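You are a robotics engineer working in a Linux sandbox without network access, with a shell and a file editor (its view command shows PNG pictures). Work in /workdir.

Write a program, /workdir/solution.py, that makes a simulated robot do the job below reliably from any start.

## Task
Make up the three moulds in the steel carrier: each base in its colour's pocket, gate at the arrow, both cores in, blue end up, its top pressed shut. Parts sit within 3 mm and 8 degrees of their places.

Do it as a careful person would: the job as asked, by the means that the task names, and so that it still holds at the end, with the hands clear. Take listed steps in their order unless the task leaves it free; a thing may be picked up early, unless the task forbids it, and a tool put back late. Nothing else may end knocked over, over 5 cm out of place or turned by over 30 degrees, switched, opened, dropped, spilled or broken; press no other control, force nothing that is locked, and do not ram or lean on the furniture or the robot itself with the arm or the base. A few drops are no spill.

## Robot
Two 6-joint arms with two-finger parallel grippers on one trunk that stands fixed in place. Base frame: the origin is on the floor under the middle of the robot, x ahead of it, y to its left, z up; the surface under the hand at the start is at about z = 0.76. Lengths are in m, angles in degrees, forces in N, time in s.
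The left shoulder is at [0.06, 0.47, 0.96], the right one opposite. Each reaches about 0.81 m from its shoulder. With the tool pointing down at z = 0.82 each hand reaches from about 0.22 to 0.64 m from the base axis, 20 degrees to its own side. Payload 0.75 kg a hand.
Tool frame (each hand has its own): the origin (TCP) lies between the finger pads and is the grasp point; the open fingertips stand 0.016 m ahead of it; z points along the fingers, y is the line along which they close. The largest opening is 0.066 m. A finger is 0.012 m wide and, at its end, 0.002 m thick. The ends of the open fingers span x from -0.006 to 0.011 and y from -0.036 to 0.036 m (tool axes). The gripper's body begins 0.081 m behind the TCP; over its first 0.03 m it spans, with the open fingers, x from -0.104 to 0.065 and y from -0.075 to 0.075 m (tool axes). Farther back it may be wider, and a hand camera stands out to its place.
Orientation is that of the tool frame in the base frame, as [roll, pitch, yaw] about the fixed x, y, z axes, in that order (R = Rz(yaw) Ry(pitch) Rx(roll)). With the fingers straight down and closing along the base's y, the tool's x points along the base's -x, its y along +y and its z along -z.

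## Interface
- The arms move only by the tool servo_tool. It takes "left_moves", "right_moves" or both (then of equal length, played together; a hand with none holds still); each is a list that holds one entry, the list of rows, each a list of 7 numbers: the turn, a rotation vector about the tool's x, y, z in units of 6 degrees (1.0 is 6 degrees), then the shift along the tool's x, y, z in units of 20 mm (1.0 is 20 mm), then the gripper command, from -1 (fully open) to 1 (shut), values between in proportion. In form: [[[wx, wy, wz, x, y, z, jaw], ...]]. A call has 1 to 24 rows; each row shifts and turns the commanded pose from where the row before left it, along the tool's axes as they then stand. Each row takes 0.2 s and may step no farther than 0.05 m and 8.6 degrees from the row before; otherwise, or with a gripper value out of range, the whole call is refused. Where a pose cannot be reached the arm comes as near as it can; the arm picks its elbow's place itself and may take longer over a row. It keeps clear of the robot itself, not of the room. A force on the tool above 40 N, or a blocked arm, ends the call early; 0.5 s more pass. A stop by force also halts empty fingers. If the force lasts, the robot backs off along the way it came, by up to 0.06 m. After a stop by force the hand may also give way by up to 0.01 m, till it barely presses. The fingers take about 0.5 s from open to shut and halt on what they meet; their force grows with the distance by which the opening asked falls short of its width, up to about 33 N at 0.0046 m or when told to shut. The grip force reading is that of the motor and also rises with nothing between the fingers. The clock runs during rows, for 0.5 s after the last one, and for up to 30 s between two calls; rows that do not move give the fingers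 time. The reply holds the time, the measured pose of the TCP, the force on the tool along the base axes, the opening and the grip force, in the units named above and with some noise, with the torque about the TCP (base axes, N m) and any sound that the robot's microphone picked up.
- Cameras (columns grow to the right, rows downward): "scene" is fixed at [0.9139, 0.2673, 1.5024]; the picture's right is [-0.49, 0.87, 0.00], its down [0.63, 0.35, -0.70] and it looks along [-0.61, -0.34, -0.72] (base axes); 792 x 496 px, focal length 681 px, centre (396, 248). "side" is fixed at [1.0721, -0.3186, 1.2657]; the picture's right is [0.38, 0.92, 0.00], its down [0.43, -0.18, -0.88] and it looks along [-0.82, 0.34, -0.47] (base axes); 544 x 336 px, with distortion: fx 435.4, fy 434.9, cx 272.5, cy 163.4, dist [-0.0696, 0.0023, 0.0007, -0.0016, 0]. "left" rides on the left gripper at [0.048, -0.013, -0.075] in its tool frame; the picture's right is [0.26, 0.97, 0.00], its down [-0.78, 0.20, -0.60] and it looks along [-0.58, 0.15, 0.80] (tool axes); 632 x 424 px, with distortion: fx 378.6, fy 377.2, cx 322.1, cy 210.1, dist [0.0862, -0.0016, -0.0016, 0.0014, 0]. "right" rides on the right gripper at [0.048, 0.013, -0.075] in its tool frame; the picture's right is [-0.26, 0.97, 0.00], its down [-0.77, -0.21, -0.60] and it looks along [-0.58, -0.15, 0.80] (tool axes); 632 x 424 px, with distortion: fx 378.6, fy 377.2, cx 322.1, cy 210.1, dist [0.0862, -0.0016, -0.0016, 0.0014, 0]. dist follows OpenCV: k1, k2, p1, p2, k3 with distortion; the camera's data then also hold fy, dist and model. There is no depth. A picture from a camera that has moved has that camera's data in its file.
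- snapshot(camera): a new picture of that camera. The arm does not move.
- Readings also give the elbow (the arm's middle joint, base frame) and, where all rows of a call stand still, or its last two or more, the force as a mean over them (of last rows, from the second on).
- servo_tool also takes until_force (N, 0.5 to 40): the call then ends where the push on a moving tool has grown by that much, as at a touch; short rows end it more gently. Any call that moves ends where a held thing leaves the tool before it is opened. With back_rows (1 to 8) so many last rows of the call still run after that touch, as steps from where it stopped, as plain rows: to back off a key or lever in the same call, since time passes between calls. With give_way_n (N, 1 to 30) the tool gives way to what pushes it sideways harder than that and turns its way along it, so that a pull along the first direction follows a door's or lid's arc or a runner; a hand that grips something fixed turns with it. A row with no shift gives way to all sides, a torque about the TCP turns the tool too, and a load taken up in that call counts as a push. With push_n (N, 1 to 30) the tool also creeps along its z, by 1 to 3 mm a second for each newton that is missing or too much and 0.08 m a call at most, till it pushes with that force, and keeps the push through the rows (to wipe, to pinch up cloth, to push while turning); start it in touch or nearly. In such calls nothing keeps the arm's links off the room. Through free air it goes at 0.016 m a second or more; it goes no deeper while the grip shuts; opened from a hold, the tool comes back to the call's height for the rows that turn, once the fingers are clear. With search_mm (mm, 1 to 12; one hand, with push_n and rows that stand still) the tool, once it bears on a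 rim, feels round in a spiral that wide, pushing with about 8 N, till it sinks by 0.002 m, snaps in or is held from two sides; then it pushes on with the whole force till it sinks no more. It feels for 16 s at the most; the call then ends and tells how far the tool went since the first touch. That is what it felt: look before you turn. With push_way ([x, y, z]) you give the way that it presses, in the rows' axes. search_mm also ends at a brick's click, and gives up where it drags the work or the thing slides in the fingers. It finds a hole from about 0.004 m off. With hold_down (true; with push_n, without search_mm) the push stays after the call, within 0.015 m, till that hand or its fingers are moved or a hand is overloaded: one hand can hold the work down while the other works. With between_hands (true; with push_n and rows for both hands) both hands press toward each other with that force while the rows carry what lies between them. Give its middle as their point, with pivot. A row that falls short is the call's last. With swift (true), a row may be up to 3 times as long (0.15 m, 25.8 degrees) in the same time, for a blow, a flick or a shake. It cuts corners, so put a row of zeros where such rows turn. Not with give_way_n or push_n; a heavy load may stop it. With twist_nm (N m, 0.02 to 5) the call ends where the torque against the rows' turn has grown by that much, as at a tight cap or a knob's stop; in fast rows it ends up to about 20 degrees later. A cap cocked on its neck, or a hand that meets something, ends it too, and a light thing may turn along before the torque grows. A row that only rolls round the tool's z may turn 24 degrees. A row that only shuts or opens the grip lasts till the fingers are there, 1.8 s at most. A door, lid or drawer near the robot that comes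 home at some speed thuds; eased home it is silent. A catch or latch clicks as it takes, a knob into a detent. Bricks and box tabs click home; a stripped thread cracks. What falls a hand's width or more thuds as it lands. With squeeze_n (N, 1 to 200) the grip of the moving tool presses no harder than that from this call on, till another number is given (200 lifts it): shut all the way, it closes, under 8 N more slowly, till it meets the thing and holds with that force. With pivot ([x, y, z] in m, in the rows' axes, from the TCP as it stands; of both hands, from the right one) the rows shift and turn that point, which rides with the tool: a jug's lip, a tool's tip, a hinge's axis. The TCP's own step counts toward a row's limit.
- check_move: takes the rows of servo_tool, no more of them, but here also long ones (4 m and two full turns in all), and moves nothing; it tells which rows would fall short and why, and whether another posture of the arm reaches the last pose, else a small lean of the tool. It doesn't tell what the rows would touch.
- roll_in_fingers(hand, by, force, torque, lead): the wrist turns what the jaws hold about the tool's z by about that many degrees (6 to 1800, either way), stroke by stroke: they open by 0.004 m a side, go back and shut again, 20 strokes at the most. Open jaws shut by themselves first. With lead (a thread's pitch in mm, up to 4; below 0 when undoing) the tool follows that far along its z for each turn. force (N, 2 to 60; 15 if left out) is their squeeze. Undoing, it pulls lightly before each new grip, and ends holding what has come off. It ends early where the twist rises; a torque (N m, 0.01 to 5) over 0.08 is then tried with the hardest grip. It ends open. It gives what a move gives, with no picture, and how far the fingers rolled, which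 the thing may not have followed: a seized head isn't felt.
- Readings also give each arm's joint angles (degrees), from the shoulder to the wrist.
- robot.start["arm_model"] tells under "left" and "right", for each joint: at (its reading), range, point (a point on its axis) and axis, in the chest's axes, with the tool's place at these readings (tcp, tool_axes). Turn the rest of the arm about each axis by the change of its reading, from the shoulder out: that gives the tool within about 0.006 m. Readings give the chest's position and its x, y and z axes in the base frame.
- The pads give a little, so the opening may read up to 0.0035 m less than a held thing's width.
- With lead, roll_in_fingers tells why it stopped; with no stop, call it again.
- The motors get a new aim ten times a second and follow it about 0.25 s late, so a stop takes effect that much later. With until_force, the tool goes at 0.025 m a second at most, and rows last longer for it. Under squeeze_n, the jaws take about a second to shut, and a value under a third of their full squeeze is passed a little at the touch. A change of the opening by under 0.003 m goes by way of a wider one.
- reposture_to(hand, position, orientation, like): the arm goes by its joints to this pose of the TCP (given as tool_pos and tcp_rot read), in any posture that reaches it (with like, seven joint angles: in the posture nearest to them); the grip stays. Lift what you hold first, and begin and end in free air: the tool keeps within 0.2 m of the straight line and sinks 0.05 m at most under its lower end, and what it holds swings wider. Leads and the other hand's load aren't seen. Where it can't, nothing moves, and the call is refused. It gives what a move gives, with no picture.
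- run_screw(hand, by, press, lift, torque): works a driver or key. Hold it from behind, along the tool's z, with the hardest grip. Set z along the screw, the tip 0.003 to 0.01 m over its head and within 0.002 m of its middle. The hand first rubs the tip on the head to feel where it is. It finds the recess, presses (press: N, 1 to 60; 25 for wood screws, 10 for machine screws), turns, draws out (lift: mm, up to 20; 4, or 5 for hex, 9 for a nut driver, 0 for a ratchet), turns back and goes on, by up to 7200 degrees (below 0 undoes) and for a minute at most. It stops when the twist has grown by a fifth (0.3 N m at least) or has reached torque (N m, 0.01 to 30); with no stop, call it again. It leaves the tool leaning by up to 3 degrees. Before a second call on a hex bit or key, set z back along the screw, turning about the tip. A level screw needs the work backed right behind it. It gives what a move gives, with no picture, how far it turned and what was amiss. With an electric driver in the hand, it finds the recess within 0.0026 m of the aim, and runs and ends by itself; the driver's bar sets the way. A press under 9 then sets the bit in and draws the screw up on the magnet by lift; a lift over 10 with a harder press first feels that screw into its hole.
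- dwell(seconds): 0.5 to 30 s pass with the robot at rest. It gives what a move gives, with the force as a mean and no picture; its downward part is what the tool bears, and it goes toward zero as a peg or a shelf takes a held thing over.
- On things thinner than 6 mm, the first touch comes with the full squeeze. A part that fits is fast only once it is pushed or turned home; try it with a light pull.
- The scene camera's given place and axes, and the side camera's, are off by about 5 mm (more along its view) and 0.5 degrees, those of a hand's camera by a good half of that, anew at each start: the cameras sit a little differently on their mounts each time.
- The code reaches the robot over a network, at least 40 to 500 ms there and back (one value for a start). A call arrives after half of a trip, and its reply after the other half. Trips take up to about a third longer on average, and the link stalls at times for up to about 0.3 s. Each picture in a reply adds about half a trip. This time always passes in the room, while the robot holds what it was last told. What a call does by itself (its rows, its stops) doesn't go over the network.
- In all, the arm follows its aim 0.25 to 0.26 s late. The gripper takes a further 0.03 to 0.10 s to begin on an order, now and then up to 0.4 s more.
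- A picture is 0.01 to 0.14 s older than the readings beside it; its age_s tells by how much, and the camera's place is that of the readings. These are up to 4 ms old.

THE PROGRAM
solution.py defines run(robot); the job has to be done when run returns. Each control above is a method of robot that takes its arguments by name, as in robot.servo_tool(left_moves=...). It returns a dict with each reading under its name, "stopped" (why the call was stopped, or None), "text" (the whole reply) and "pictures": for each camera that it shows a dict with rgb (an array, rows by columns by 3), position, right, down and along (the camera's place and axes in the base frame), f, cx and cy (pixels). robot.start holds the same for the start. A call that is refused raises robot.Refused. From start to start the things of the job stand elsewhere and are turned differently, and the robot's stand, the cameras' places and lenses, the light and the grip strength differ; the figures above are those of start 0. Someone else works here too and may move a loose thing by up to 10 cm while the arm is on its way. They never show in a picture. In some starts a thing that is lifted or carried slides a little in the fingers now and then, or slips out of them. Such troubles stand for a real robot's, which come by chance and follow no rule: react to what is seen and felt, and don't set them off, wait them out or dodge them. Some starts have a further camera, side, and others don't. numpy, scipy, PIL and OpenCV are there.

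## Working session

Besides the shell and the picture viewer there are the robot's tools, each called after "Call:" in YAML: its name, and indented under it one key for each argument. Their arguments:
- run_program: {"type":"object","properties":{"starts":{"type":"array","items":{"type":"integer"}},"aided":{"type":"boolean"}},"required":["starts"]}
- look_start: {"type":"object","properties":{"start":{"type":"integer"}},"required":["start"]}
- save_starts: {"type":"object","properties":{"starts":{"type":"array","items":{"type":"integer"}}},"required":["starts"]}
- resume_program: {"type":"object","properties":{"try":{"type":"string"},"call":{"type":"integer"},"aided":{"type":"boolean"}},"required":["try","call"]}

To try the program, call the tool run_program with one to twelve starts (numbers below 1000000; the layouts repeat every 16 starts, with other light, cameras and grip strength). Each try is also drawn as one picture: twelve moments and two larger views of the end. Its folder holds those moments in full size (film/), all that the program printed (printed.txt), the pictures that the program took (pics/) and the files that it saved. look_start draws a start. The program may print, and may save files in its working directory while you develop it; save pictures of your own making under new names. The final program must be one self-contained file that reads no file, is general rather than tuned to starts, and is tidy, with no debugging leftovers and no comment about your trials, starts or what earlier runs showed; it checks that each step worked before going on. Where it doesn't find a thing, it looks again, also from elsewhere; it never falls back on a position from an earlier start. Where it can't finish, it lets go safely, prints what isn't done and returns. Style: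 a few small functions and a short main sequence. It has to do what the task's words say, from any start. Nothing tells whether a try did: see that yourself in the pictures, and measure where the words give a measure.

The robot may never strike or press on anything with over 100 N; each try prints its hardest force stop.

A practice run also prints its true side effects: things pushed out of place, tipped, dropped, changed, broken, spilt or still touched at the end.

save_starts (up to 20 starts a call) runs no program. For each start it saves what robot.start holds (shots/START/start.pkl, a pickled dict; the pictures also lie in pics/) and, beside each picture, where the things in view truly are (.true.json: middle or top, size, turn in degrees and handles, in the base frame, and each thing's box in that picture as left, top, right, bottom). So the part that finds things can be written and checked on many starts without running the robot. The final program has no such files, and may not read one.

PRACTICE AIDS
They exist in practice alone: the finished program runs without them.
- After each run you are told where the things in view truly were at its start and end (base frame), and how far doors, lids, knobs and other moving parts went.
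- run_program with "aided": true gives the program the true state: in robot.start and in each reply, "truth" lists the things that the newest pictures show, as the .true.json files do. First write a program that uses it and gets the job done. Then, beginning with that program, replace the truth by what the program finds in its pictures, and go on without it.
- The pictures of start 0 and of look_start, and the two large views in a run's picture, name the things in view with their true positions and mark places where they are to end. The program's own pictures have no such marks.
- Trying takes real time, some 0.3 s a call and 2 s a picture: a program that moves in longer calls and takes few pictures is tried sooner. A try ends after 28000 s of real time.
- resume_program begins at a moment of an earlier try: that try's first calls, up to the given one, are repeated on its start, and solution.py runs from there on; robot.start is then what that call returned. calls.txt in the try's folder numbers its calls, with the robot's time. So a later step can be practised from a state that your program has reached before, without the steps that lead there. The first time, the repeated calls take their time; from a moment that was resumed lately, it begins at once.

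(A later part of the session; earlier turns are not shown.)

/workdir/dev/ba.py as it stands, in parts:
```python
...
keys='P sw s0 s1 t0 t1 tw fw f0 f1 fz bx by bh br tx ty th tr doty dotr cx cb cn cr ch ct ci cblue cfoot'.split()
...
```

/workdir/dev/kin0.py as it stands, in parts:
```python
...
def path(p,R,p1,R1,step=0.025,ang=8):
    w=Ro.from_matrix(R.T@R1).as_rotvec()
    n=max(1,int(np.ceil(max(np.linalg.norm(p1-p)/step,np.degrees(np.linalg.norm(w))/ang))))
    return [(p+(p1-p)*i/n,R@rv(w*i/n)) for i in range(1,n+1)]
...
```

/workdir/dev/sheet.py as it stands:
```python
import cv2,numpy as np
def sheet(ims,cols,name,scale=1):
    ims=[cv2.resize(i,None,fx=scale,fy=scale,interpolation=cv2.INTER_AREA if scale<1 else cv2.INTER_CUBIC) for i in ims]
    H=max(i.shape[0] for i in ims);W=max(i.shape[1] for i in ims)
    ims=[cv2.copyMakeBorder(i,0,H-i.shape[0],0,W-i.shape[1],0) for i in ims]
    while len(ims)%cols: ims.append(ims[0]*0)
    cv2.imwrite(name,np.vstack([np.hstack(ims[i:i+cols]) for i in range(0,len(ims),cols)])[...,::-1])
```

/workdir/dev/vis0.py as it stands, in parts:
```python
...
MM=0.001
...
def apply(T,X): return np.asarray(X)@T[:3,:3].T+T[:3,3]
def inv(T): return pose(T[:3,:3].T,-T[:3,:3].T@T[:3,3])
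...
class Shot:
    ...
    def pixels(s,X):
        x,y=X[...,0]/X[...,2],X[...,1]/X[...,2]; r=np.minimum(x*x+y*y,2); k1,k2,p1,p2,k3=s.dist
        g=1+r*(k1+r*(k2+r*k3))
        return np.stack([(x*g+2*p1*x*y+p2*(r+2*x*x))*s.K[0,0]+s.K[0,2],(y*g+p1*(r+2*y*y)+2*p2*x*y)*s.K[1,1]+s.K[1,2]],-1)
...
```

```bash
cd /workdir; ls; ls dev; wc -l dev/*.py; cat dev/vis0.py
```

```text
dev
pics
runs
shots
solution.py
start0
tt.py
v
__pycache__
ae.py
ae2.py
ba.py
f1.py
fing.py
fr.py
hue.py
kin0.py
kin1.py
m1.py
m2.py
sheet.py
vis0.py
   22 dev/ae.py
   27 dev/ae2.py
   50 dev/ba.py
   16 dev/f1.py
   40 dev/fing.py
   19 dev/fr.py
   31 dev/hue.py
   62 dev/kin0.py
   21 dev/kin1.py
   26 dev/m1.py
   33 dev/m2.py
    7 dev/sheet.py
  160 dev/vis0.py
  514 total
import numpy as np, cv2
from scipy.spatial.transform import Rotation
MM=0.001
def pose(R=None,p=(0,0,0)):
    T=np.eye(4); T[:3,3]=p
    if R is not None: T[:3,:3]=R
    return T
def apply(T,X): return np.asarray(X)@T[:3,:3].T+T[:3,3]
def inv(T): return pose(T[:3,:3].T,-T[:3,:3].T@T[:3,3])
def exp(v): return pose(cv2.Rodrigues(np.asarray(v[:3],float))[0],v[3:])
def log(T): return np.r_[Rotation.from_matrix(T[:3,:3]).as_rotvec(),T[:3,3]]
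def flat(x,y,z,yaw): return exp([0,0,yaw,x,y,z])
HUES={'pink':(305,350,0.19),'brown':(6,29,0.22),'purple':(250,292,0.16),'blue':(203,220,0.33),'yellow':(30,50,0.38)}
CH=list(HUES)+['core','dark','a','b','lum']
class Shot:
    def __init__(s,p):
        rgb=p['rgb'].astype(np.float32); s.h,s.w=rgb.shape[:2]; s.rgb=p['rgb']
        s.K=np.array([[p['f'],0,p['cx']],[0,p.get('fy',p['f']),p['cy']],[0,0,1.]]); s.dist=np.array(p.get('dist',np.zeros(5)),float)
        s.T=pose(Rotation.from_matrix(np.array([p['right'],p['down'],p['along']]).T).as_matrix(),p['position'])
        x=rgb[::3,::3].reshape(-1,3); v=x.mean(1)
        ok=(x.max(1)<250)&(v>0.55*np.percentile(v,90))&(np.ptp(x,axis=1)<0.25*v)
        x=cv2.GaussianBlur(rgb,(0,0),0.6)/(np.median(x[ok]/v[ok,None],0)*np.median(v[ok]))
        a=x[...,0]-(x[...,1]+x[...,2])/2; b=0.866*(x[...,1]-x[...,2]); lum=x.mean(2)
        hue=np.degrees(np.arctan2(b,a))%360; sat=np.hypot(a,b)/(x.max(2)+0.05)
        c={k:np.clip(np.minimum(hue-lo,hi-hue)/6+.5,0,1)*np.clip((sat-t)/0.08+.5,0,1) for k,(lo,hi,t) in HUES.items()}
        c['core']=np.clip((sat-0.2)/0.08+.5,0,1)*((hue>200)|(hue<35))*(1-c['purple'])
        c.update(dark=-np.log(lum+0.05),a=a,b=b,lum=lum)
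        s.c=c; s.stack=np.vstack([c[k] for k in CH]).astype(np.float32)
    def pixels(s,X):
        x,y=X[...,0]/X[...,2],X[...,1]/X[...,2]; r=np.minimum(x*x+y*y,2); k1,k2,p1,p2,k3=s.dist
        g=1+r*(k1+r*(k2+r*k3))
        return np.stack([(x*g+2*p1*x*y+p2*(r+2*x*x))*s.K[0,0]+s.K[0,2],(y*g+p1*(r+2*y*y)+2*p2*x*y)*s.K[1,1]+s.K[1,2]],-1)
    def profile(s,ch,px,n,off):
        q=px[:,None]+n[:,None]*off[None,:,None]
        u=np.clip(q[...,0],0,s.w-1); v=np.clip(q[...,1],0,s.h-1)+np.reshape(ch,(-1,1))*s.h
        return cv2.remap(s.stack,u.astype(np.float32),v.astype(np.float32),cv2.INTER_LINEAR)
    def edges(s,ch,px,n,reach):
        off=np.arange(-reach-2,reach+2.1,1.0); m=s.profile(ch,px,n,off)
        g=(m[:,:-4]+m[:,1:-3]-m[:,3:-1]-m[:,4:])/2+0.2*(m[:,1:-3]-m[:,3:-1]); dark=ch==CH.index('dark')
        k=np.argmax(np.minimum(g,1.3)*(1-0.4*(off[2:-2]/reach)**2)+0.02*g,1); d=off[2:-2][k]; ok=g[np.arange(len(k)),k]>np.where(dark,0.35,0.55)
        off=np.arange(-2.5,2.6,0.5)
        for _ in range(2):
            q=px+n*d[:,None]
            c=np.stack([s.profile(np.full(len(k),CH.index(x)),q,n,off) for x in('a','b','lum')],-1)
            c*=np.where(dark[:,None],[0,0,1],[1,1,0])[:,None]
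            ci,co=c[:,:2].mean(1),c[:,-2:].mean(1); e=ci-co
            al=np.einsum('nkc,nc->nk',c-co[:,None],e)/((e*e).sum(1)[:,None]+1e-6)
            d=d+np.clip(np.clip(al[:,1:-1],-.2,1.2).sum(1)*0.5-2.25,-1,1)
        return d,ok
def rect(hx,y0,y1,z,x=0): return np.array([[x-hx,y0,z],[x+hx,y0,z],[x+hx,y1,z],[x-hx,y1,z]],float)
def rounded(hx,hy,r,levels):
    P=[]
    for z,inset in levels:
        q=max(r-inset,0.3*r)
        for k in range(4):
            sx,sy=[(1,1),(-1,1),(-1,-1),(1,-1)][k]
            for a in np.radians(90*k+np.array([0,30,60,90])): P.append([sx*(hx-inset-q)+q*np.cos(a),sy*(hy-inset-q)+q*np.sin(a),z])
    return np.array(P)
def block(hx,hy,h,r): 
    lv=[(r*(1-np.sin(a)),r*(1-np.cos(a))) for a in np.radians([90,60,30,0])]
    return rounded(hx,hy,r,lv+[(h-z,i) for z,i in lv])
def disc(x,y,z,r): a=np.arange(12)*np.pi/6; return np.c_[x+r*np.cos(a),y+r*np.sin(a),a*0+z]
G=dict(P=74,sw=20.2,s0=-46,s1=-40,t0=33.5,t1=46.5,tw=8.7,fw=20,f0=-32.5,f1=25.5,fz=6,
 bx=23,by=32,bh=25,br=1.8,tx=23,ty=32,th=20,tr=1.8,doty=19,dotr=4,
 cx=6,cb=9,cn=7.5,cr=1.3,ch=32,ct=28,ci=2,cblue=20,cfoot=0.8,
 Ax=5,Az=16,At=1.5,Bx=-5,Bz=16,Rx=17.5,Ry=22,Lx=-23,Ly=4.6,Ux=15,Uy=5,Ay=0)
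def features(kind,colour,g=G):
    F=[]
    if kind=='carrier':
        for c,x in(('pink',-g['P']),('brown',0),('purple',g['P'])):
            F+=[(rect(g['sw'],g['s0'],g['s1'],14,x),c),(rect(g['fw'],g['f0'],g['f1'],g['fz'],x),c),(np.array([[x,g['t0'],14],[x+g['tw'],g['t1'],14],[x-g['tw'],g['t1'],14]]),'dark')]
    elif kind=='base': F=[(block(g['bx'],g['by'],g['bh'],g['br']),colour)]
    elif kind=='top': F=[(block(g['tx'],g['ty'],g['th'],g['tr']),colour),(disc(0,g['doty'],g['th'],g['dotr']),'yellow')]
    else:
        hy=g['cb'] if kind=='broad' else g['cn']; tip=[(g['ct'],0),(g['ch'],g['ci'])]
        F=[(rounded(g['cx'],hy,g['cr'],[(0,g['cfoot']),(g['cfoot'],0)]+tip),'core'),(rounded(g['cx'],hy,g['cr'],[(g['cblue'],0)]+tip),'blue')]
    return [(X*MM,c) for X,c in F]
def finger_pts(g,w,s):
    X=np.array([[g['Bx'],g['Ay'],g['Bz']],[g['Ax'],g['Ay'],g['Az']],[g['Ax'],g['At'],g['Az']],[g['Rx'],g['Ry'],-40],[g['Lx'],g['Ly'],-40],[g['Ux'],g['Uy'],-40]])*MM
    X[:,1]=s*(X[:,1]+w/2); return X
SIZE={'carrier':(113,49,14),'base':(23,32,25),'top':(23,32,20),'broad':(6,9,32),'narrow':(6,7.5,32),'stand':(62,40,14)}
def outline(shot,V,step=4,inset=1.5):
    """V: vertices in the camera frame -> vertex pairs, shares, pixels, outward normals"""
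    if V[:,2].min()<0.01: return None
    u=(V[:,:2]/V[:,2:]*shot.K[0,0]).astype(np.float32); i=cv2.convexHull(u,returnPoints=False)[:,0]; j=np.roll(i,-1)
    L=np.linalg.norm(u[j]-u[i],axis=1); cum=np.r_[0,np.cumsum(L)]
    if cum[-1]<8: return None
    t=np.arange(step/2,cum[-1],step); e=np.searchsorted(cum,t,'right')-1; f=(t-cum[e])/L[e]; i,j=i[e],j[e]
    keep=(len(V)>8)|(np.minimum(f,1-f)*L[e]>inset)
    f=f/V[j,2]/(f/V[j,2]+(1-f)/V[i,2])
    X=V[i]+(V[j]-V[i])*f[:,None]; px=shot.pixels(X); tn=shot.pixels(X+(V[j]-V[i])*1e-3)-px
    n=np.c_[tn[:,1],-tn[:,0]]/(np.linalg.norm(tn,axis=1)[:,None]+1e-12)
    keep&=(px[:,0]>3)&(px[:,0]<shot.w-4)&(px[:,1]>3)&(px[:,1]<shot.h-4)
    return i[keep],j[keep],f[keep],px[keep],n[keep]
def hidden(kind,eye,X,own=False,margin=0.0007):
    """eye and X in the occluder's frame"""
    hx,hy,h=np.array(SIZE[kind])*MM; lo=np.array([-hx-margin,-hy-margin,0]); hi=np.array([hx+margin,hy+margin,h+margin])
    if kind=='carrier': hi[2]=h-0.0004
    d=eye-X; d=np.where(abs(d)<1e-9,1e-9,d); a=(lo-X)/d; b=(hi-X)/d
    t0=np.minimum(a,b).max(1); t1=np.maximum(a,b).min(1); hit=(t1>np.maximum(t0,0))&(t0<1)
    if kind=='carrier':
        q=X+d*((h-0.001-X[:,2])/d[:,2])[:,None]
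        ins=lambda q,m:(abs((q[:,0]+0.037)%0.074-0.037)<0.0236+m)&(abs(q[:,1]+0.0035)<0.0326+m)&(abs(q[:,0])<0.1)
        hit&=~(ins(X,0.001)&ins(q,-0.0006))
    return hit
def finger_mask(shot,mount,w,grow=4):
    m=np.zeros((shot.h,shot.w),np.uint8); Ti=inv(mount)
    for s in(-1,1):
        X=finger_pts(G,w,s); Y=X.copy(); Y[3:]=X[[2,0,1]]+(X[3:]-X[[2,0,1]])*1.15
        K=np.array([[x,s*(y+w*500),z] for x,z in[(23,-43),(26,-50),(14,-42),(-20,-55)] for y in(4,26)])*MM
        for V in(Y,K):
            V=apply(Ti,V); i=cv2.convexHull((V[:,:2]/V[:,2:]).astype(np.float32),returnPoints=False)[:,0]
            P=np.concatenate([np.linspace(V[a],V[b],12) for a,b in zip(i,np.roll(i,-1))])
            cv2.fillPoly(m,[np.int32(shot.pixels(P))],1)
    return cv2.dilate(m,np.ones((2*grow+1,)*2,np.uint8))>0
def from_truth(tr):
    out=[]
    for t in tr:
        n=t['name'].split(); kind={'carrier':'carrier','base':'base','top':'top','stand':'stand'}.get(n[-1]) or (n[0] if n[-1]=='core' else None)
        if kind and not t['tilt']: out.append(dict(kind=kind,colour=n[0],T=flat(*t['centre'][:2],t['foot_top_z'][0],np.radians(t['yaw']))))
    return out
def measure(shot,Tc,things,mask,reach,g=G):
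    out=[]; Ci=inv(Tc)
    for ti,t in enumerate(things):
        if t['kind']=='stand': continue
        for fi,(V,c) in enumerate(features(t['kind'],t['colour'],g)):
            o=outline(shot,apply(Ci@t['T'],V))
            if o is None or not len(o[0]): continue
            i,j,f,px,n=o; X=V[i]+(V[j]-V[i])*f[:,None]; Xw=apply(t['T'],X); vis=~mask[np.int32(px[:,1]),np.int32(px[:,0])]
            for u in things:
                if u is not t or u['kind']=='carrier':
                    Ui=inv(u['T']); vis&=~hidden(u['kind'],apply(Ui,Tc[:3,3]),apply(Ui,Xw))
            if not vis.any(): continue
            i,j,f,px,n,X=[a[vis] for a in(i,j,f,px,n,X)]
            d,ok=shot.edges(np.full(len(i),CH.index(c)),px,n,reach); q=px+n*d[:,None]
            ok&=~mask[np.int32(np.clip(q[:,1],0,shot.h-1)),np.int32(np.clip(q[:,0],0,shot.w-1))]
            out.append(dict(t=ti,fi=fi,i=i,j=j,f=f,px=px,n=n,d=d,ok=ok,X=X))
    return out
def jac(shot,Xc,n):
    gr=np.c_[n/Xc[:,2:],-(n*Xc[:,:2]).sum(1)/Xc[:,2]**2]*shot.K[0,0]
    return np.c_[np.cross(Xc,gr),gr]
def fit_camera(shot,Tc,things,mask,reaches=(40,25,15,8,5,3,3)):
    for reach in reaches:
        M=measure(shot,Tc,things,mask,reach)
        X=np.concatenate([apply(things[m['t']]['T'],m['X'])[m['ok']] for m in M]); n=np.concatenate([m['n'][m['ok']] for m in M]); q=np.concatenate([(m['px']+m['n']*m['d'][:,None])[m['ok']] for m in M])
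        for _ in range(5):
            Xc=apply(inv(Tc),X); r=((q-shot.pixels(Xc))*n).sum(1); J=-jac(shot,Xc,n); w=1/(1+(r/(reach/4))**2)
            Tc=Tc@exp(np.linalg.solve(J.T@(J*w[:,None])+np.diag([1/.05**2]*3+[1/.005**2]*3)*reach,J.T@(w*r)))
    return Tc,M
def draw(shot,M,k=2):
    im=cv2.resize(shot.rgb,None,fx=k,fy=k,interpolation=cv2.INTER_CUBIC)
    for m in M:
        for p,n,d,ok in zip(m['px'],m['n'],m['d'],m['ok']):
            a=(p+.5)*k-.5; b=(p+n*d*3+.5)*k-.5
            if ok: cv2.line(im,tuple(np.int32(a*16)),tuple(np.int32(b*16)),(0,255,0),1,cv2.LINE_AA,4)
            else: cv2.circle(im,tuple(np.int32(a*16)),16,(255,0,0),-1,cv2.LINE_AA,4)
    return im
def nominal_mount(h):
    s=1 if h=='right' else -1
    return pose(Rotation.from_matrix(np.array([[-s*0.2565,0.9665,0],[-0.775,-s*0.2055,-0.5975],[-0.5775,-s*0.153,0.802]]).T).as_matrix(),[0.0485,s*0.0129,-0.0745])
```

```bash
cd /workdir; cat dev/kin1.py; cat dev/fing.py; cat solution.py
```

```text
import numpy as np, pickle
from scipy.spatial.transform import Rotation
from vis0 import pose,inv,exp,log,apply
def rx(a): c,s=np.cos(a),np.sin(a); return np.array([[1,0,0],[0,c,-s],[0,s,c]])
def ry(a): c,s=np.cos(a),np.sin(a); return np.array([[c,0,s],[0,1,0],[-s,0,c]])
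def rz(a): c,s=np.cos(a),np.sin(a); return np.array([[c,-s,0],[s,c,0],[0,0,1]])
DOWN=np.diag([-1.,1,-1]); R0=ry(-np.pi/2)@DOWN
class Kin:
    def __init__(s,start,h):
        m=start['arm_model'][h]; P=np.array(m['point']); s.sh=P[1]+start['chest position']
        s.L=np.linalg.norm([P[3]-P[1],P[5]-P[3],m['tcp']-P[5]],axis=1)
    def fk(s,q):
        A=rz(q[0])@ry(q[1]); B=A@ry(q[2]); C=B@rx(q[3])@ry(q[4])@rx(q[5])
        return pose(C@R0,s.sh+s.L@[A[:,0],B[:,0],C[:,0]])
    def ik(s,T):
        v=T[:3,3]-s.L[2]*T[:3,2]-s.sh; a,b=s.L[:2]
        bend=np.arccos(np.clip((v@v-a*a-b*b)/(2*a*b),-1,1))
        q=[np.arctan2(v[1],v[0]),-np.arctan2(v[2],np.hypot(v[0],v[1]))-np.arctan2(b*np.sin(bend),a+b*np.cos(bend)),bend]
        W=(rz(q[0])@ry(q[1]+q[2])).T@T[:3,:3]@R0.T
        return np.array(q+[np.arctan2(W[1,0],-W[2,0]),np.arccos(np.clip(W[0,0],-1,1)),np.arctan2(W[0,1],W[0,2])])
def toolT(r,h): return pose(Rotation.from_euler('xyz',r[h+'_tcp_rot'],degrees=True).as_matrix(),r[h+'_tool_pos'])
import sys;sys.path.insert(0,'/workdir/dev')
from vis0 import *
import pickle,time
from sheet import sheet
np.set_printoptions(precision=2,suppress=True,linewidth=200)
keys='Ax Az At Bx Bz Rx Ry Lx Ly Ux Uy Ay'.split(); g=dict(G); items=[]
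for s in range(16):
    st=pickle.load(open(f'shots/{s}/start.pkl','rb'))
    for h in('left','right'): items.append(((s,h),Shot(st['pictures'][h]),st[h+'_gripper_width']))
for s in(4,10):
    d=pickle.load(open(f'runs/004_start{s}/data.pkl','rb'))
    for p in d['pics'][41:45]: items.append(((s,'left'),Shot(p),p['read']['left_gripper_width']))
ids=sorted({i[0] for i in items}); mount={i:nominal_mount(i[1]) for i in ids}
for it,reach in enumerate([25,20,12,8,5,3,3,3,3]):
    n=len(keys)+6*len(ids); H=np.zeros((n,n)); b=np.zeros(n); R=[]; ims=[]
    for id,s,w in items:
        o=len(keys)+6*ids.index(id); A=inv(mount[id]); M=[]
        for sg in(-1,1):
            V=finger_pts(g,w,sg); i,j,f,px,nn=outline(s,apply(A,V)); X=V[i]+(V[j]-V[i])*f[:,None]
            d,ok=s.edges(np.full(len(i),CH.index('dark')),px,nn,reach); ok&=X[:,2]>-0.022
            M.append(dict(px=px,n=nn,d=d,ok=ok))
            i,j,f,X,nn,r=i[ok],j[ok],f[ok][:,None],X[ok],nn[ok],d[ok]
            J=jac(s,apply(A,X),nn); gr=J[:,3:]@A[:3,:3]
            dV=[(finger_pts({**g,q:g[q]+.01},w,sg)-V)/.01 for q in keys]
            Js=np.stack([((v[i]*(1-f)+v[j]*f)*gr).sum(1) for v in dV],1)*(it>1)
            J=np.c_[Js,-J]; ix=np.r_[:len(keys),o:o+6]; wt=1/(1+(r/(reach/4))**2)/0.5**2*(5 if w<0.06 else 1)
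            H[np.ix_(ix,ix)]+=J.T@(J*wt[:,None]); b[ix]+=J.T@(wt*r); R.append(r)
        if it==8: ims.append(draw(s,M))
    for k,id in enumerate(ids):
        ix=np.r_[len(keys)+6*k:len(keys)+6*k+6]; w=np.array([1/.005**2]*3+[1/.002**2]*3)*4; H[ix,ix]+=w; b[ix]+=w*log(inv(mount[id])@nominal_mount(id[1]))
    for k,q in enumerate(keys): H[k,k]+=.3; b[k]+=.3*(G[q]-g[q])
    x=np.linalg.solve(H,b)
    for k,q in enumerate(keys): g[q]+=x[k]
    for k,id in enumerate(ids): mount[id]=mount[id]@exp(x[len(keys)+6*k:len(keys)+6*k+6])
    print(it,np.median(abs(np.concatenate(R))),end='; ')
print({q:round(float(g[q]),2) for q in keys})
E=np.array([log(inv(nominal_mount(i[1]))@mount[i])*([57.3]*3+[1000]*3) for i in ids])
for h in(0,1): print(E[h::2].mean(0),E[h::2].std(0))
pickle.dump(mount,open('v/mounts.pkl','wb'))
sheet([ims[i][100:700] for i in(0,1,33,39)],2,'v/z.png',0.6)
import sys; sys.path.insert(0,'/workdir/dev')
from kin1 import *
np.set_printoptions(precision=2,suppress=True,linewidth=200)
def run(robot):
    H=('left','right'); K={h:Kin(robot.start,h) for h in H}; cmd={h:toolT(robot.start,h) for h in H}; LOG=[]
    for h in H: print(K[h].L,K[h].sh,np.degrees(K[h].ik(cmd[h])),robot.start[h+'_joint angles'])
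    def play(Q,tag,**kw):
        a={}
        for h in H:
            rows=[]
            for q in Q[h]:
                T=K[h].fk(q); rows.append([float(x) for x in log(inv(cmd[h])@T)/([np.radians(6)]*3+[.02]*3)]+[-1]); cmd[h]=T
            a[h+'_moves']=[rows]
        r=robot.servo_tool(**a,**kw); LOG.append((tag,Q,{k:v for k,v in r.items() if k not in('text','truth')})); return {h:K[h].ik(toolT(r,h)) for h in H}
    d=np.radians([0.2,0.85,0.33,0.25,0.32,0.22]); rng=np.random.default_rng(0)
    for h,y in(('left',1),('right',-1)):
        T=pose(DOWN,[0.4,0.2*y,0.93]); r=robot.reposture_to(hand=h,position=[0.4,0.2*y,0.93],orientation=[180,0,180]); cmd[h]=T; print(r['clock'],r[h+'_tool_pos'],r[h+'_tcp_rot'])
    for k,(x,y) in enumerate([(0.42,0.13),(0.36,0.25),(0.46,0.15)]):
      for mode in ['none','ff','d1','d1.5','d2.2','d3','s1.5','s2']:
        def tg(z,j=0): return {h:K[h].ik(pose(DOWN,np.array([x,y*s,z])+j*rng.normal(0,.012,3))) for h,s in zip(H,(1,-1))}
        top=tg(0.91,1); qa=play({h:np.linspace(K[h].ik(cmd[h]),top[h],6)[1:] for h in H},'away'); g=tg(0.88); Q={}
        for h in H:
            if mode=='none': Q[h]=np.linspace(qa[h],g[h],5)[1:]
            elif mode=='ff': Q[h]=np.linspace(qa[h],g[h],5)[[1,2,3,4,4]]+d*np.sign(g[h]-qa[h])
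            elif mode[0]=='d': Q[h]=np.r_[np.linspace(qa[h],g[h],3)[1:],g[h]+np.outer(float(mode[1:])*np.linspace(1,0.5,8)*(-1)**np.arange(8),d*[1,1,-1,1,1,1]),[g[h]]]
            else: Q[h]=np.r_[np.linspace(qa[h],g[h],3)[1:],g[h]+np.outer(float(mode[1:])*np.repeat(np.linspace(1,0.5,6)*(-1)**np.arange(6),2),d*[1,1,-1,1,1,1]),[g[h]]]
        qa=play(Q,mode)
        for h in H: print(k,mode,h,np.degrees(qa[h]-g[h]),(K[h].fk(qa[h])-K[h].fk(g[h]))[:3,3]*1000)
    pickle.dump(LOG,open('log.pkl','wb'))
```

View /workdir/start0/pics/000_scene.png

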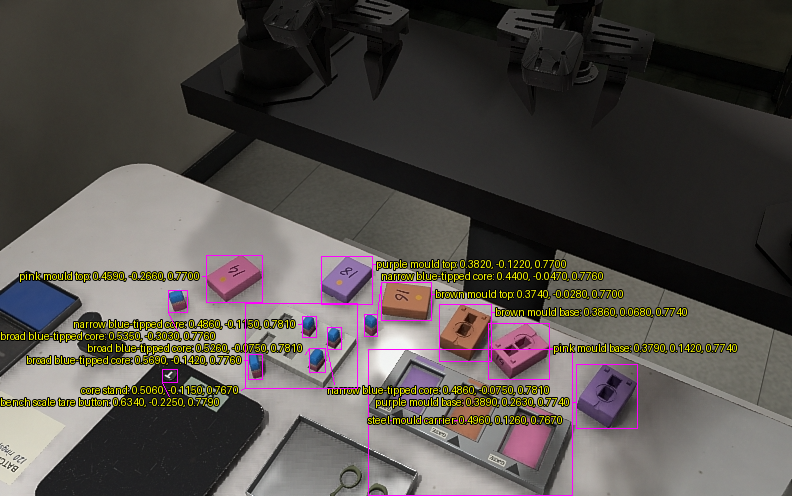

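```bash
cd /workdir; cat dev/ba.py; cat dev/sheet.py; cat tt.py; cat dev/ae2.py; python3 -c "
import pickle
d=pickle.load(open('runs/004_start4/data.pkl','rb'))
for i,p in enumerate(d['pics']): print(i,p['tag'] if 'tag' in p else p.keys(),end='; ')
print(d['pics'][0].keys())
"
```

```text
import sys;sys.path.insert(0,'/workdir/dev')
from vis0 import *
import pickle,time
np.set_printoptions(precision=2,suppress=True,linewidth=200)
keys='P sw s0 s1 t0 t1 tw fw f0 f1 fz bx by bh br tx ty th tr doty dotr cx cb cn cr ch ct ci cblue cfoot'.split()
g=dict(G); data=[]
for run in ['004_start10','004_start4']:
    d=pickle.load(open(f'runs/{run}/data.pkl','rb')); things,cams=pickle.load(open(f'v/{run}.pkl','rb'))
    if run=='004_start4': cams[50]=Shot(d['pics'][50]).T@inv(Shot(d['pics'][47]).T)@cams[47]
    sh=[Shot(p) for p in d['pics']]
    for s in sh: s.c=None
    data.append(dict(run=run,things=things,T0=[t['T'].copy() for t in things],cams=cams,shots=sh,masks=[finger_mask(s,nominal_mount(p['cam']),p['read'][p['cam']+'_gripper_width'],14) for s,p in zip(sh,d['pics'])]))
    del d
for it,reach in enumerate([8,5,4,3,3,3]):
    n=len(keys)+sum(6*len(D['cams'])+3*len(D['things']) for D in data); H=np.zeros((n,n)); b=np.zeros(n); o=len(keys); R=[]
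    FE={}
    def fe(t):
        k=(t['kind'],t['colour'])
        if k not in FE: FE[k]=(features(*k,g),[features(*k,{**g,q:g[q]+0.01}) for q in keys])
        return FE[k]
    for D in data:
        D['o']=o; ot=o+6*len(D['cams'])
        for ci,(s,Tc,mask) in enumerate(zip(D['shots'],D['cams'],D['masks'])):
            for m in measure(s,Tc,D['things'],mask,reach,g):
                ok=m['ok']; t=D['things'][m['t']]
                if not ok.any(): continue
                A=inv(Tc)@t['T']; X=m['X'][ok]; J=jac(s,apply(A,X),m['n'][ok]); gr=J[:,3:]@A[:3,:3]
                Jt=np.c_[np.cross(X,gr)[:,2],gr[:,:2]]; F,dF=fe(t); i,j,f=m['i'][ok],m['j'][ok],m['f'][ok][:,None]
                Js=np.stack([(((q[m['fi']][0]-F[m['fi']][0])[i]*(1-f)+(q[m['fi']][0]-F[m['fi']][0])[j]*f)*gr).sum(1)/0.01 for q in dF],1)
                J=np.c_[Js,-J,Jt]; ix=np.r_[:len(keys),o+6*ci:o+6*ci+6,ot+3*m['t']:ot+3*m['t']+3]; r=m['d'][ok]; w=1/(1+(r/(reach/6))**2)/0.3**2*(0.3 if ci<18 else 1)
                H[np.ix_(ix,ix)]+=J.T@(J*w[:,None]); b[ix]+=J.T@(w*r); R.append((t['kind'],m['fi']%3,r))
            H[o+6*ci:o+6*ci+6,o+6*ci:o+6*ci+6]+=np.diag([1/.05**2]*3+[1/.01**2]*3)
        for k,t in enumerate(D['things']):
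            w=np.array([1/.005**2,1/.0003**2,1/.0003**2])*10; ix=np.r_[ot+3*k:ot+3*k+3]; H[ix,ix]+=w; b[ix]+=w*log(inv(t['T'])@D['T0'][k])[2:5]
        o=ot+3*len(D['things'])
    for k,q in enumerate(keys):
        w=1e6 if q=='P' else 1; H[k,k]+=w; b[k]+=w*(G[q]-g[q])
    x=np.linalg.solve(H,b)
    for k,q in enumerate(keys): g[q]+=x[k]
    for D in data:
        o=D['o']
        for c in range(len(D['cams'])): D['cams'][c]=D['cams'][c]@exp(x[o:o+6]); o+=6
        for t in D['things']: t['T']=t['T']@exp([0,0,*x[o:o+3],0]); o+=3
    st={}
    for k,fi,r in R: st.setdefault((k,fi),[]).append(r)
    print(it,{k:round(float(np.median(abs(np.concatenate(v)))),2) for k,v in st.items()})
print({q:round(float(g[q]),2) for q in keys})
for D in data:
    pickle.dump((D['things'],D['cams']),open(f'v/{D["run"]}b.pkl','wb'))
    print(np.array([log(inv(T)@t['T'])[2:5]*[57.3,1000,1000] for T,t in zip(D['T0'],D['things'])]).T)
import cv2,numpy as np
def sheet(ims,cols,name,scale=1):
    ims=[cv2.resize(i,None,fx=scale,fy=scale,interpolation=cv2.INTER_AREA if scale<1 else cv2.INTER_CUBIC) for i in ims]
    H=max(i.shape[0] for i in ims);W=max(i.shape[1] for i in ims)
    ims=[cv2.copyMakeBorder(i,0,H-i.shape[0],0,W-i.shape[1],0) for i in ims]
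    while len(ims)%cols: ims.append(ims[0]*0)
    cv2.imwrite(name,np.vstack([np.hstack(ims[i:i+cols]) for i in range(0,len(ims),cols)])[...,::-1])
import json,glob,sys
for s in range(16):
    seen={}
    for c in ['scene','left','right','side']:
        try: t=json.load(open(f'shots/{s}/pics/000_{c}.true.json'))
        except: continue
        for th in t['things']:
            k=(th['name'],tuple(th['centre']))
            seen.setdefault(k,[th,[]])[1].append(c[:2])
    print('--',s)
    for k in sorted(seen):
        th,cs=seen[k]
        print('  ',th['name'],th['centre'],th.get('size'),th.get('yaw'),th.get('tilt'),th.get('foot_top_z'),''.join(x+' ' for x in cs))
import sys;sys.path.insert(0,'/workdir/dev')
from vis0 import *
import kin0,pickle
from scipy.optimize import least_squares
np.set_printoptions(precision=2,suppress=True,linewidth=200)
mounts=pickle.load(open('v/mounts.pkl','rb'))
def camT(p): return pose(Rotation.from_matrix(np.array([p['right'],p['down'],p['along']]).T).as_matrix(),p['position'])
def toolT(r,h): p,R=kin0.pose(r,h); return pose(R,p)
S=np.array([57.3]*3+[1000]*3)
for s in(10,4):
  d=pickle.load(open(f'runs/004_start{s}/data.pkl','rb')); things,cams=pickle.load(open(f'v/004_start{s}b.pkl','rb'))
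  for h in('left','right'):
    k=kin0.Kin(d['start'],h); I=[i for i,p in enumerate(d['pics']) if p['cam']==h and p['tag']!='jaw']
    Mn=nominal_mount(h); Q=[];TT=[];TAU=[];TR=[]
    for i in I:
        T=camT(d['pics'][i])@inv(Mn); q=k.ik(T[:3,3],T[:3,:3],np.radians(np.array(d['pics'][i]['read'][h+'_joint angles'])[kin0.IDX])); Q.append(q); TT.append(cams[i]@inv(mounts[(s,h)]))
        p,R,J=k.fk(q,True); c=p-0.13*R[:,2]; Jc=J[:3]+np.cross(J[3:].T,c-p).T; TAU.append(-Jc[2]/np.array([1,.5,.3,.1,.1,.1]))
    def res(x,use):
        x=x*use; out=[]
        for q,T,tau in zip(Q,TT,TAU):
            p,R=k.fk(q+np.radians(x[:6]+x[12:18]*tau)); Tp=exp(x[18:24]/S)@pose(R,p)@exp(x[6:12]/S)
            out.append(np.r_[Rotation.from_matrix(T[:3,:3]@Tp[:3,:3].T).as_rotvec(),T[:3,3]-Tp[:3,3]]*S)
        return np.array(out)
    for name,u in [('joint',[1,0,0,0]),('tool',[0,1,0,0]),('tool+base',[0,1,0,1]),('j+t',[1,1,0,0]),('j+t+c',[1,1,1,0]),('all',[1,1,1,1])]:
        use=np.repeat(u,6)
        r=least_squares(lambda x:np.r_[(res(x,use)/([.1]*3+[.25]*3)).ravel(),x/np.repeat([2,3,1,1],6)],np.zeros(24))
        print(s,h,name,np.sqrt((res(r.x,use)**2).mean(0)),r.x[use>0] if name!='all' else '')
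0 fr; 1 fr; 2 fr; 3 fr; 4 fr; 5 fr; 6 fr; 7 fr; 8 fr; 9 fr; 10 fr; 11 fr; 12 fr; 13 fr; 14 fr; 15 fr; 16 fr; 17 fr; 18 car; 19 car; 20 car; 21 car; 22 car; 23 car; 24 car; 25 car; 26 car; 27 car; 28 car; 29 car; 30 car; 31 car; 32 car; 33 base; 34 base; 35 base; 36 base; 37 base; 38 base; 39 base; 40 base; 41 jaw; 42 jaw; 43 jaw; 44 jaw; 45 jaw; 46 jaw; 47 core; 48 core; 49 core; 50 core; 51 core; 52 core; 53 core; 54 core; 55 core; dict_keys(['position', 'right', 'down', 'along', 'f', 'cx', 'cy', 'fy', 'dist', 'model', 'age_s', 'rgb', 'cam', 'tag', 'truth', 'read', 'cmd'])
```

```bash
cd /workdir; cat > dev/rect.py <<'E'
import sys;sys.path.insert(0,'/workdir/dev')
from vis0 import *
import pickle
from sheet import sheet
ims=[]
for run in ['004_start4','004_start10']:
    d=pickle.load(open(f'runs/{run}/data.pkl','rb')); things,cams=pickle.load(open(f'v/{run}b.pkl','rb'))
    for i in range(18,41):
        s=Shot(d['pics'][i])
        for t in things:
            if t['kind']!='base': continue
            A=inv(cams[i])@t['T']; c=apply(A,[0,0,.026]); px=s.pixels(c)
            if c[2]<0.14 and 70<px[0]<560 and 60<px[1]<260:
                k=6; xs,ys=np.meshgrid((np.arange(56*k)+.5)/k-28,36-(np.arange(72*k)+.5)/k)
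                q=s.pixels(apply(A,np.stack([xs,ys,xs*0+26],-1)*MM)).astype(np.float32)
                im=cv2.remap(s.rgb,q[...,0],q[...,1],cv2.INTER_CUBIC)
                for v in range(-30,31,10):
                    cv2.line(im,(0,(36-v)*k),(10,(36-v)*k),(0,255,0)); cv2.line(im,((28+v)*k,0),((28+v)*k,10),(0,255,0))
                e=apply(inv(A),[0,0,0])*1000
                cv2.putText(im,'%d %d %d'%tuple(e),(10,25),0,.5,(255,255,0)); ims.append(im)
print(len(ims)); sheet(ims[::max(1,len(ims)//8)][:8],4,'v/z.png')
E
python3 dev/rect.py
```

```text
7
```

View /workdir/v/z.png

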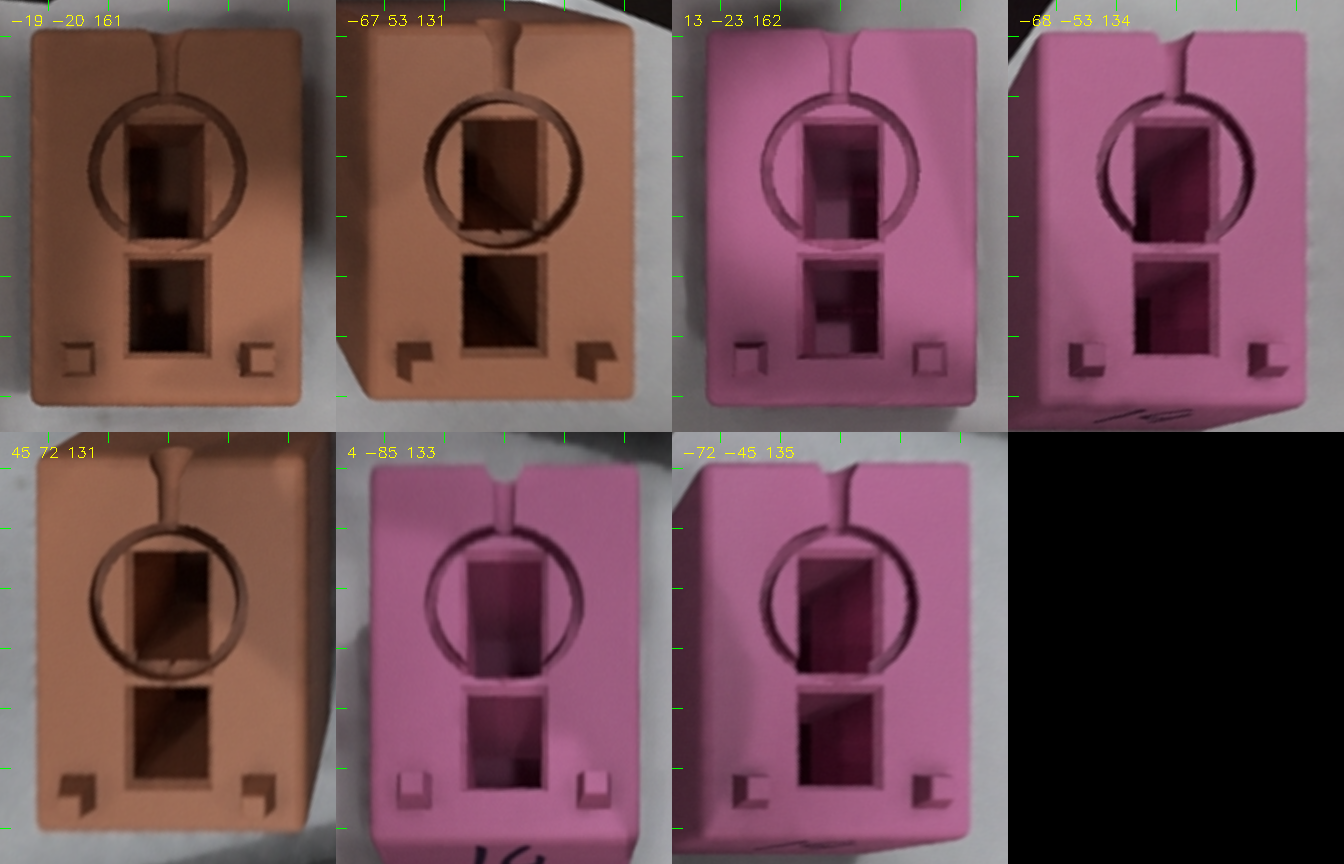

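```bash
cd /workdir; cat > dev/lay.py <<'E'
import json,numpy as np,cv2,sys
sys.path.insert(0,'dev')
from sheet import sheet
ims=[];sizes={}
for s in range(16):
    seen={}
    for c in ['scene','left','right','side']:
        try: t=json.load(open(f'shots/{s}/pics/000_{c}.true.json'))
        except: continue
        for th in t['things']: seen[(th['name'],tuple(th['centre']))]=th
    k=440; im=np.full((260,420,3),255,np.uint8)
    P=lambda x,y:(int((0.5-y)*k*16),int((0.79-x)*k*16))
    for y in(.47,-.47): cv2.circle(im,P(.06,y),int(.59*k*16),(180,220,180),1,16,4)
    for th in seen.values():
        n=th['name']; sz=th.get('size')
        if not sz: continue
        sizes.setdefault(n,[]).append(th['centre'][:2]+sz)
        a=np.radians(th.get('yaw') or 0); R=np.array([[np.cos(a),-np.sin(a)],[np.sin(a),np.cos(a)]])
        pts=np.array([[1,1],[1,-1],[-1,-1],[-1,1]])*np.array(sz[:2])/2@R.T+th['centre'][:2]
        col=(0,0,255) if 'core' in n and 'stand' not in n else (255,0,150) if 'pink' in n else (160,80,0) if 'brown' in n else (130,0,220) if 'purple' in n else (90,90,90)
        cv2.polylines(im,[np.array([P(*p) for p in pts])],True,col,2 if 'base' in n else 1,16,4)
        if col==(90,90,90): cv2.putText(im,'%d'%(sz[2]*1000),tuple(v//16 for v in P(*th['centre'][:2])),0,.3,(0,0,0))
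    cv2.putText(im,str(s),(5,15),0,.5,(0,0,0)); cv2.rectangle(im,(0,0),(419,259),(0,0,0)); ims.append(im)
sheet(ims,4,'v/z.png')
for n,v in sizes.items():
    v=np.array(v)
    if 'mould' not in n: print(n,len(v),v.min(0),v.max(0))
E
python3 dev/lay.py
```

```text
broad blue-tipped core 48 [ 0.39  -0.303  0.012  0.018  0.032] [0.569 0.052 0.012 0.018 0.032]
narrow blue-tipped core 48 [ 0.294 -0.22   0.012  0.015  0.032] [0.536 0.036 0.012 0.015 0.032]
core stand 15 [ 0.406 -0.165  0.124  0.08   0.014] [ 0.506 -0.015  0.124  0.08   0.014]
wax ring 15 [0.541 0.031 0.023 0.041 0.011] [0.596 0.131 0.023 0.041 0.011]
rubber stamp 4 [ 0.54  -0.34   0.058  0.03   0.072] [ 0.64  -0.24   0.058  0.03   0.072]
talc tin lid 3 [0.545 0.2   0.112 0.112 0.011] [0.595 0.25  0.112 0.112 0.011]
talc tin 1 [0.545 0.2   0.106 0.106 0.022] [0.545 0.2   0.106 0.106 0.022]
```

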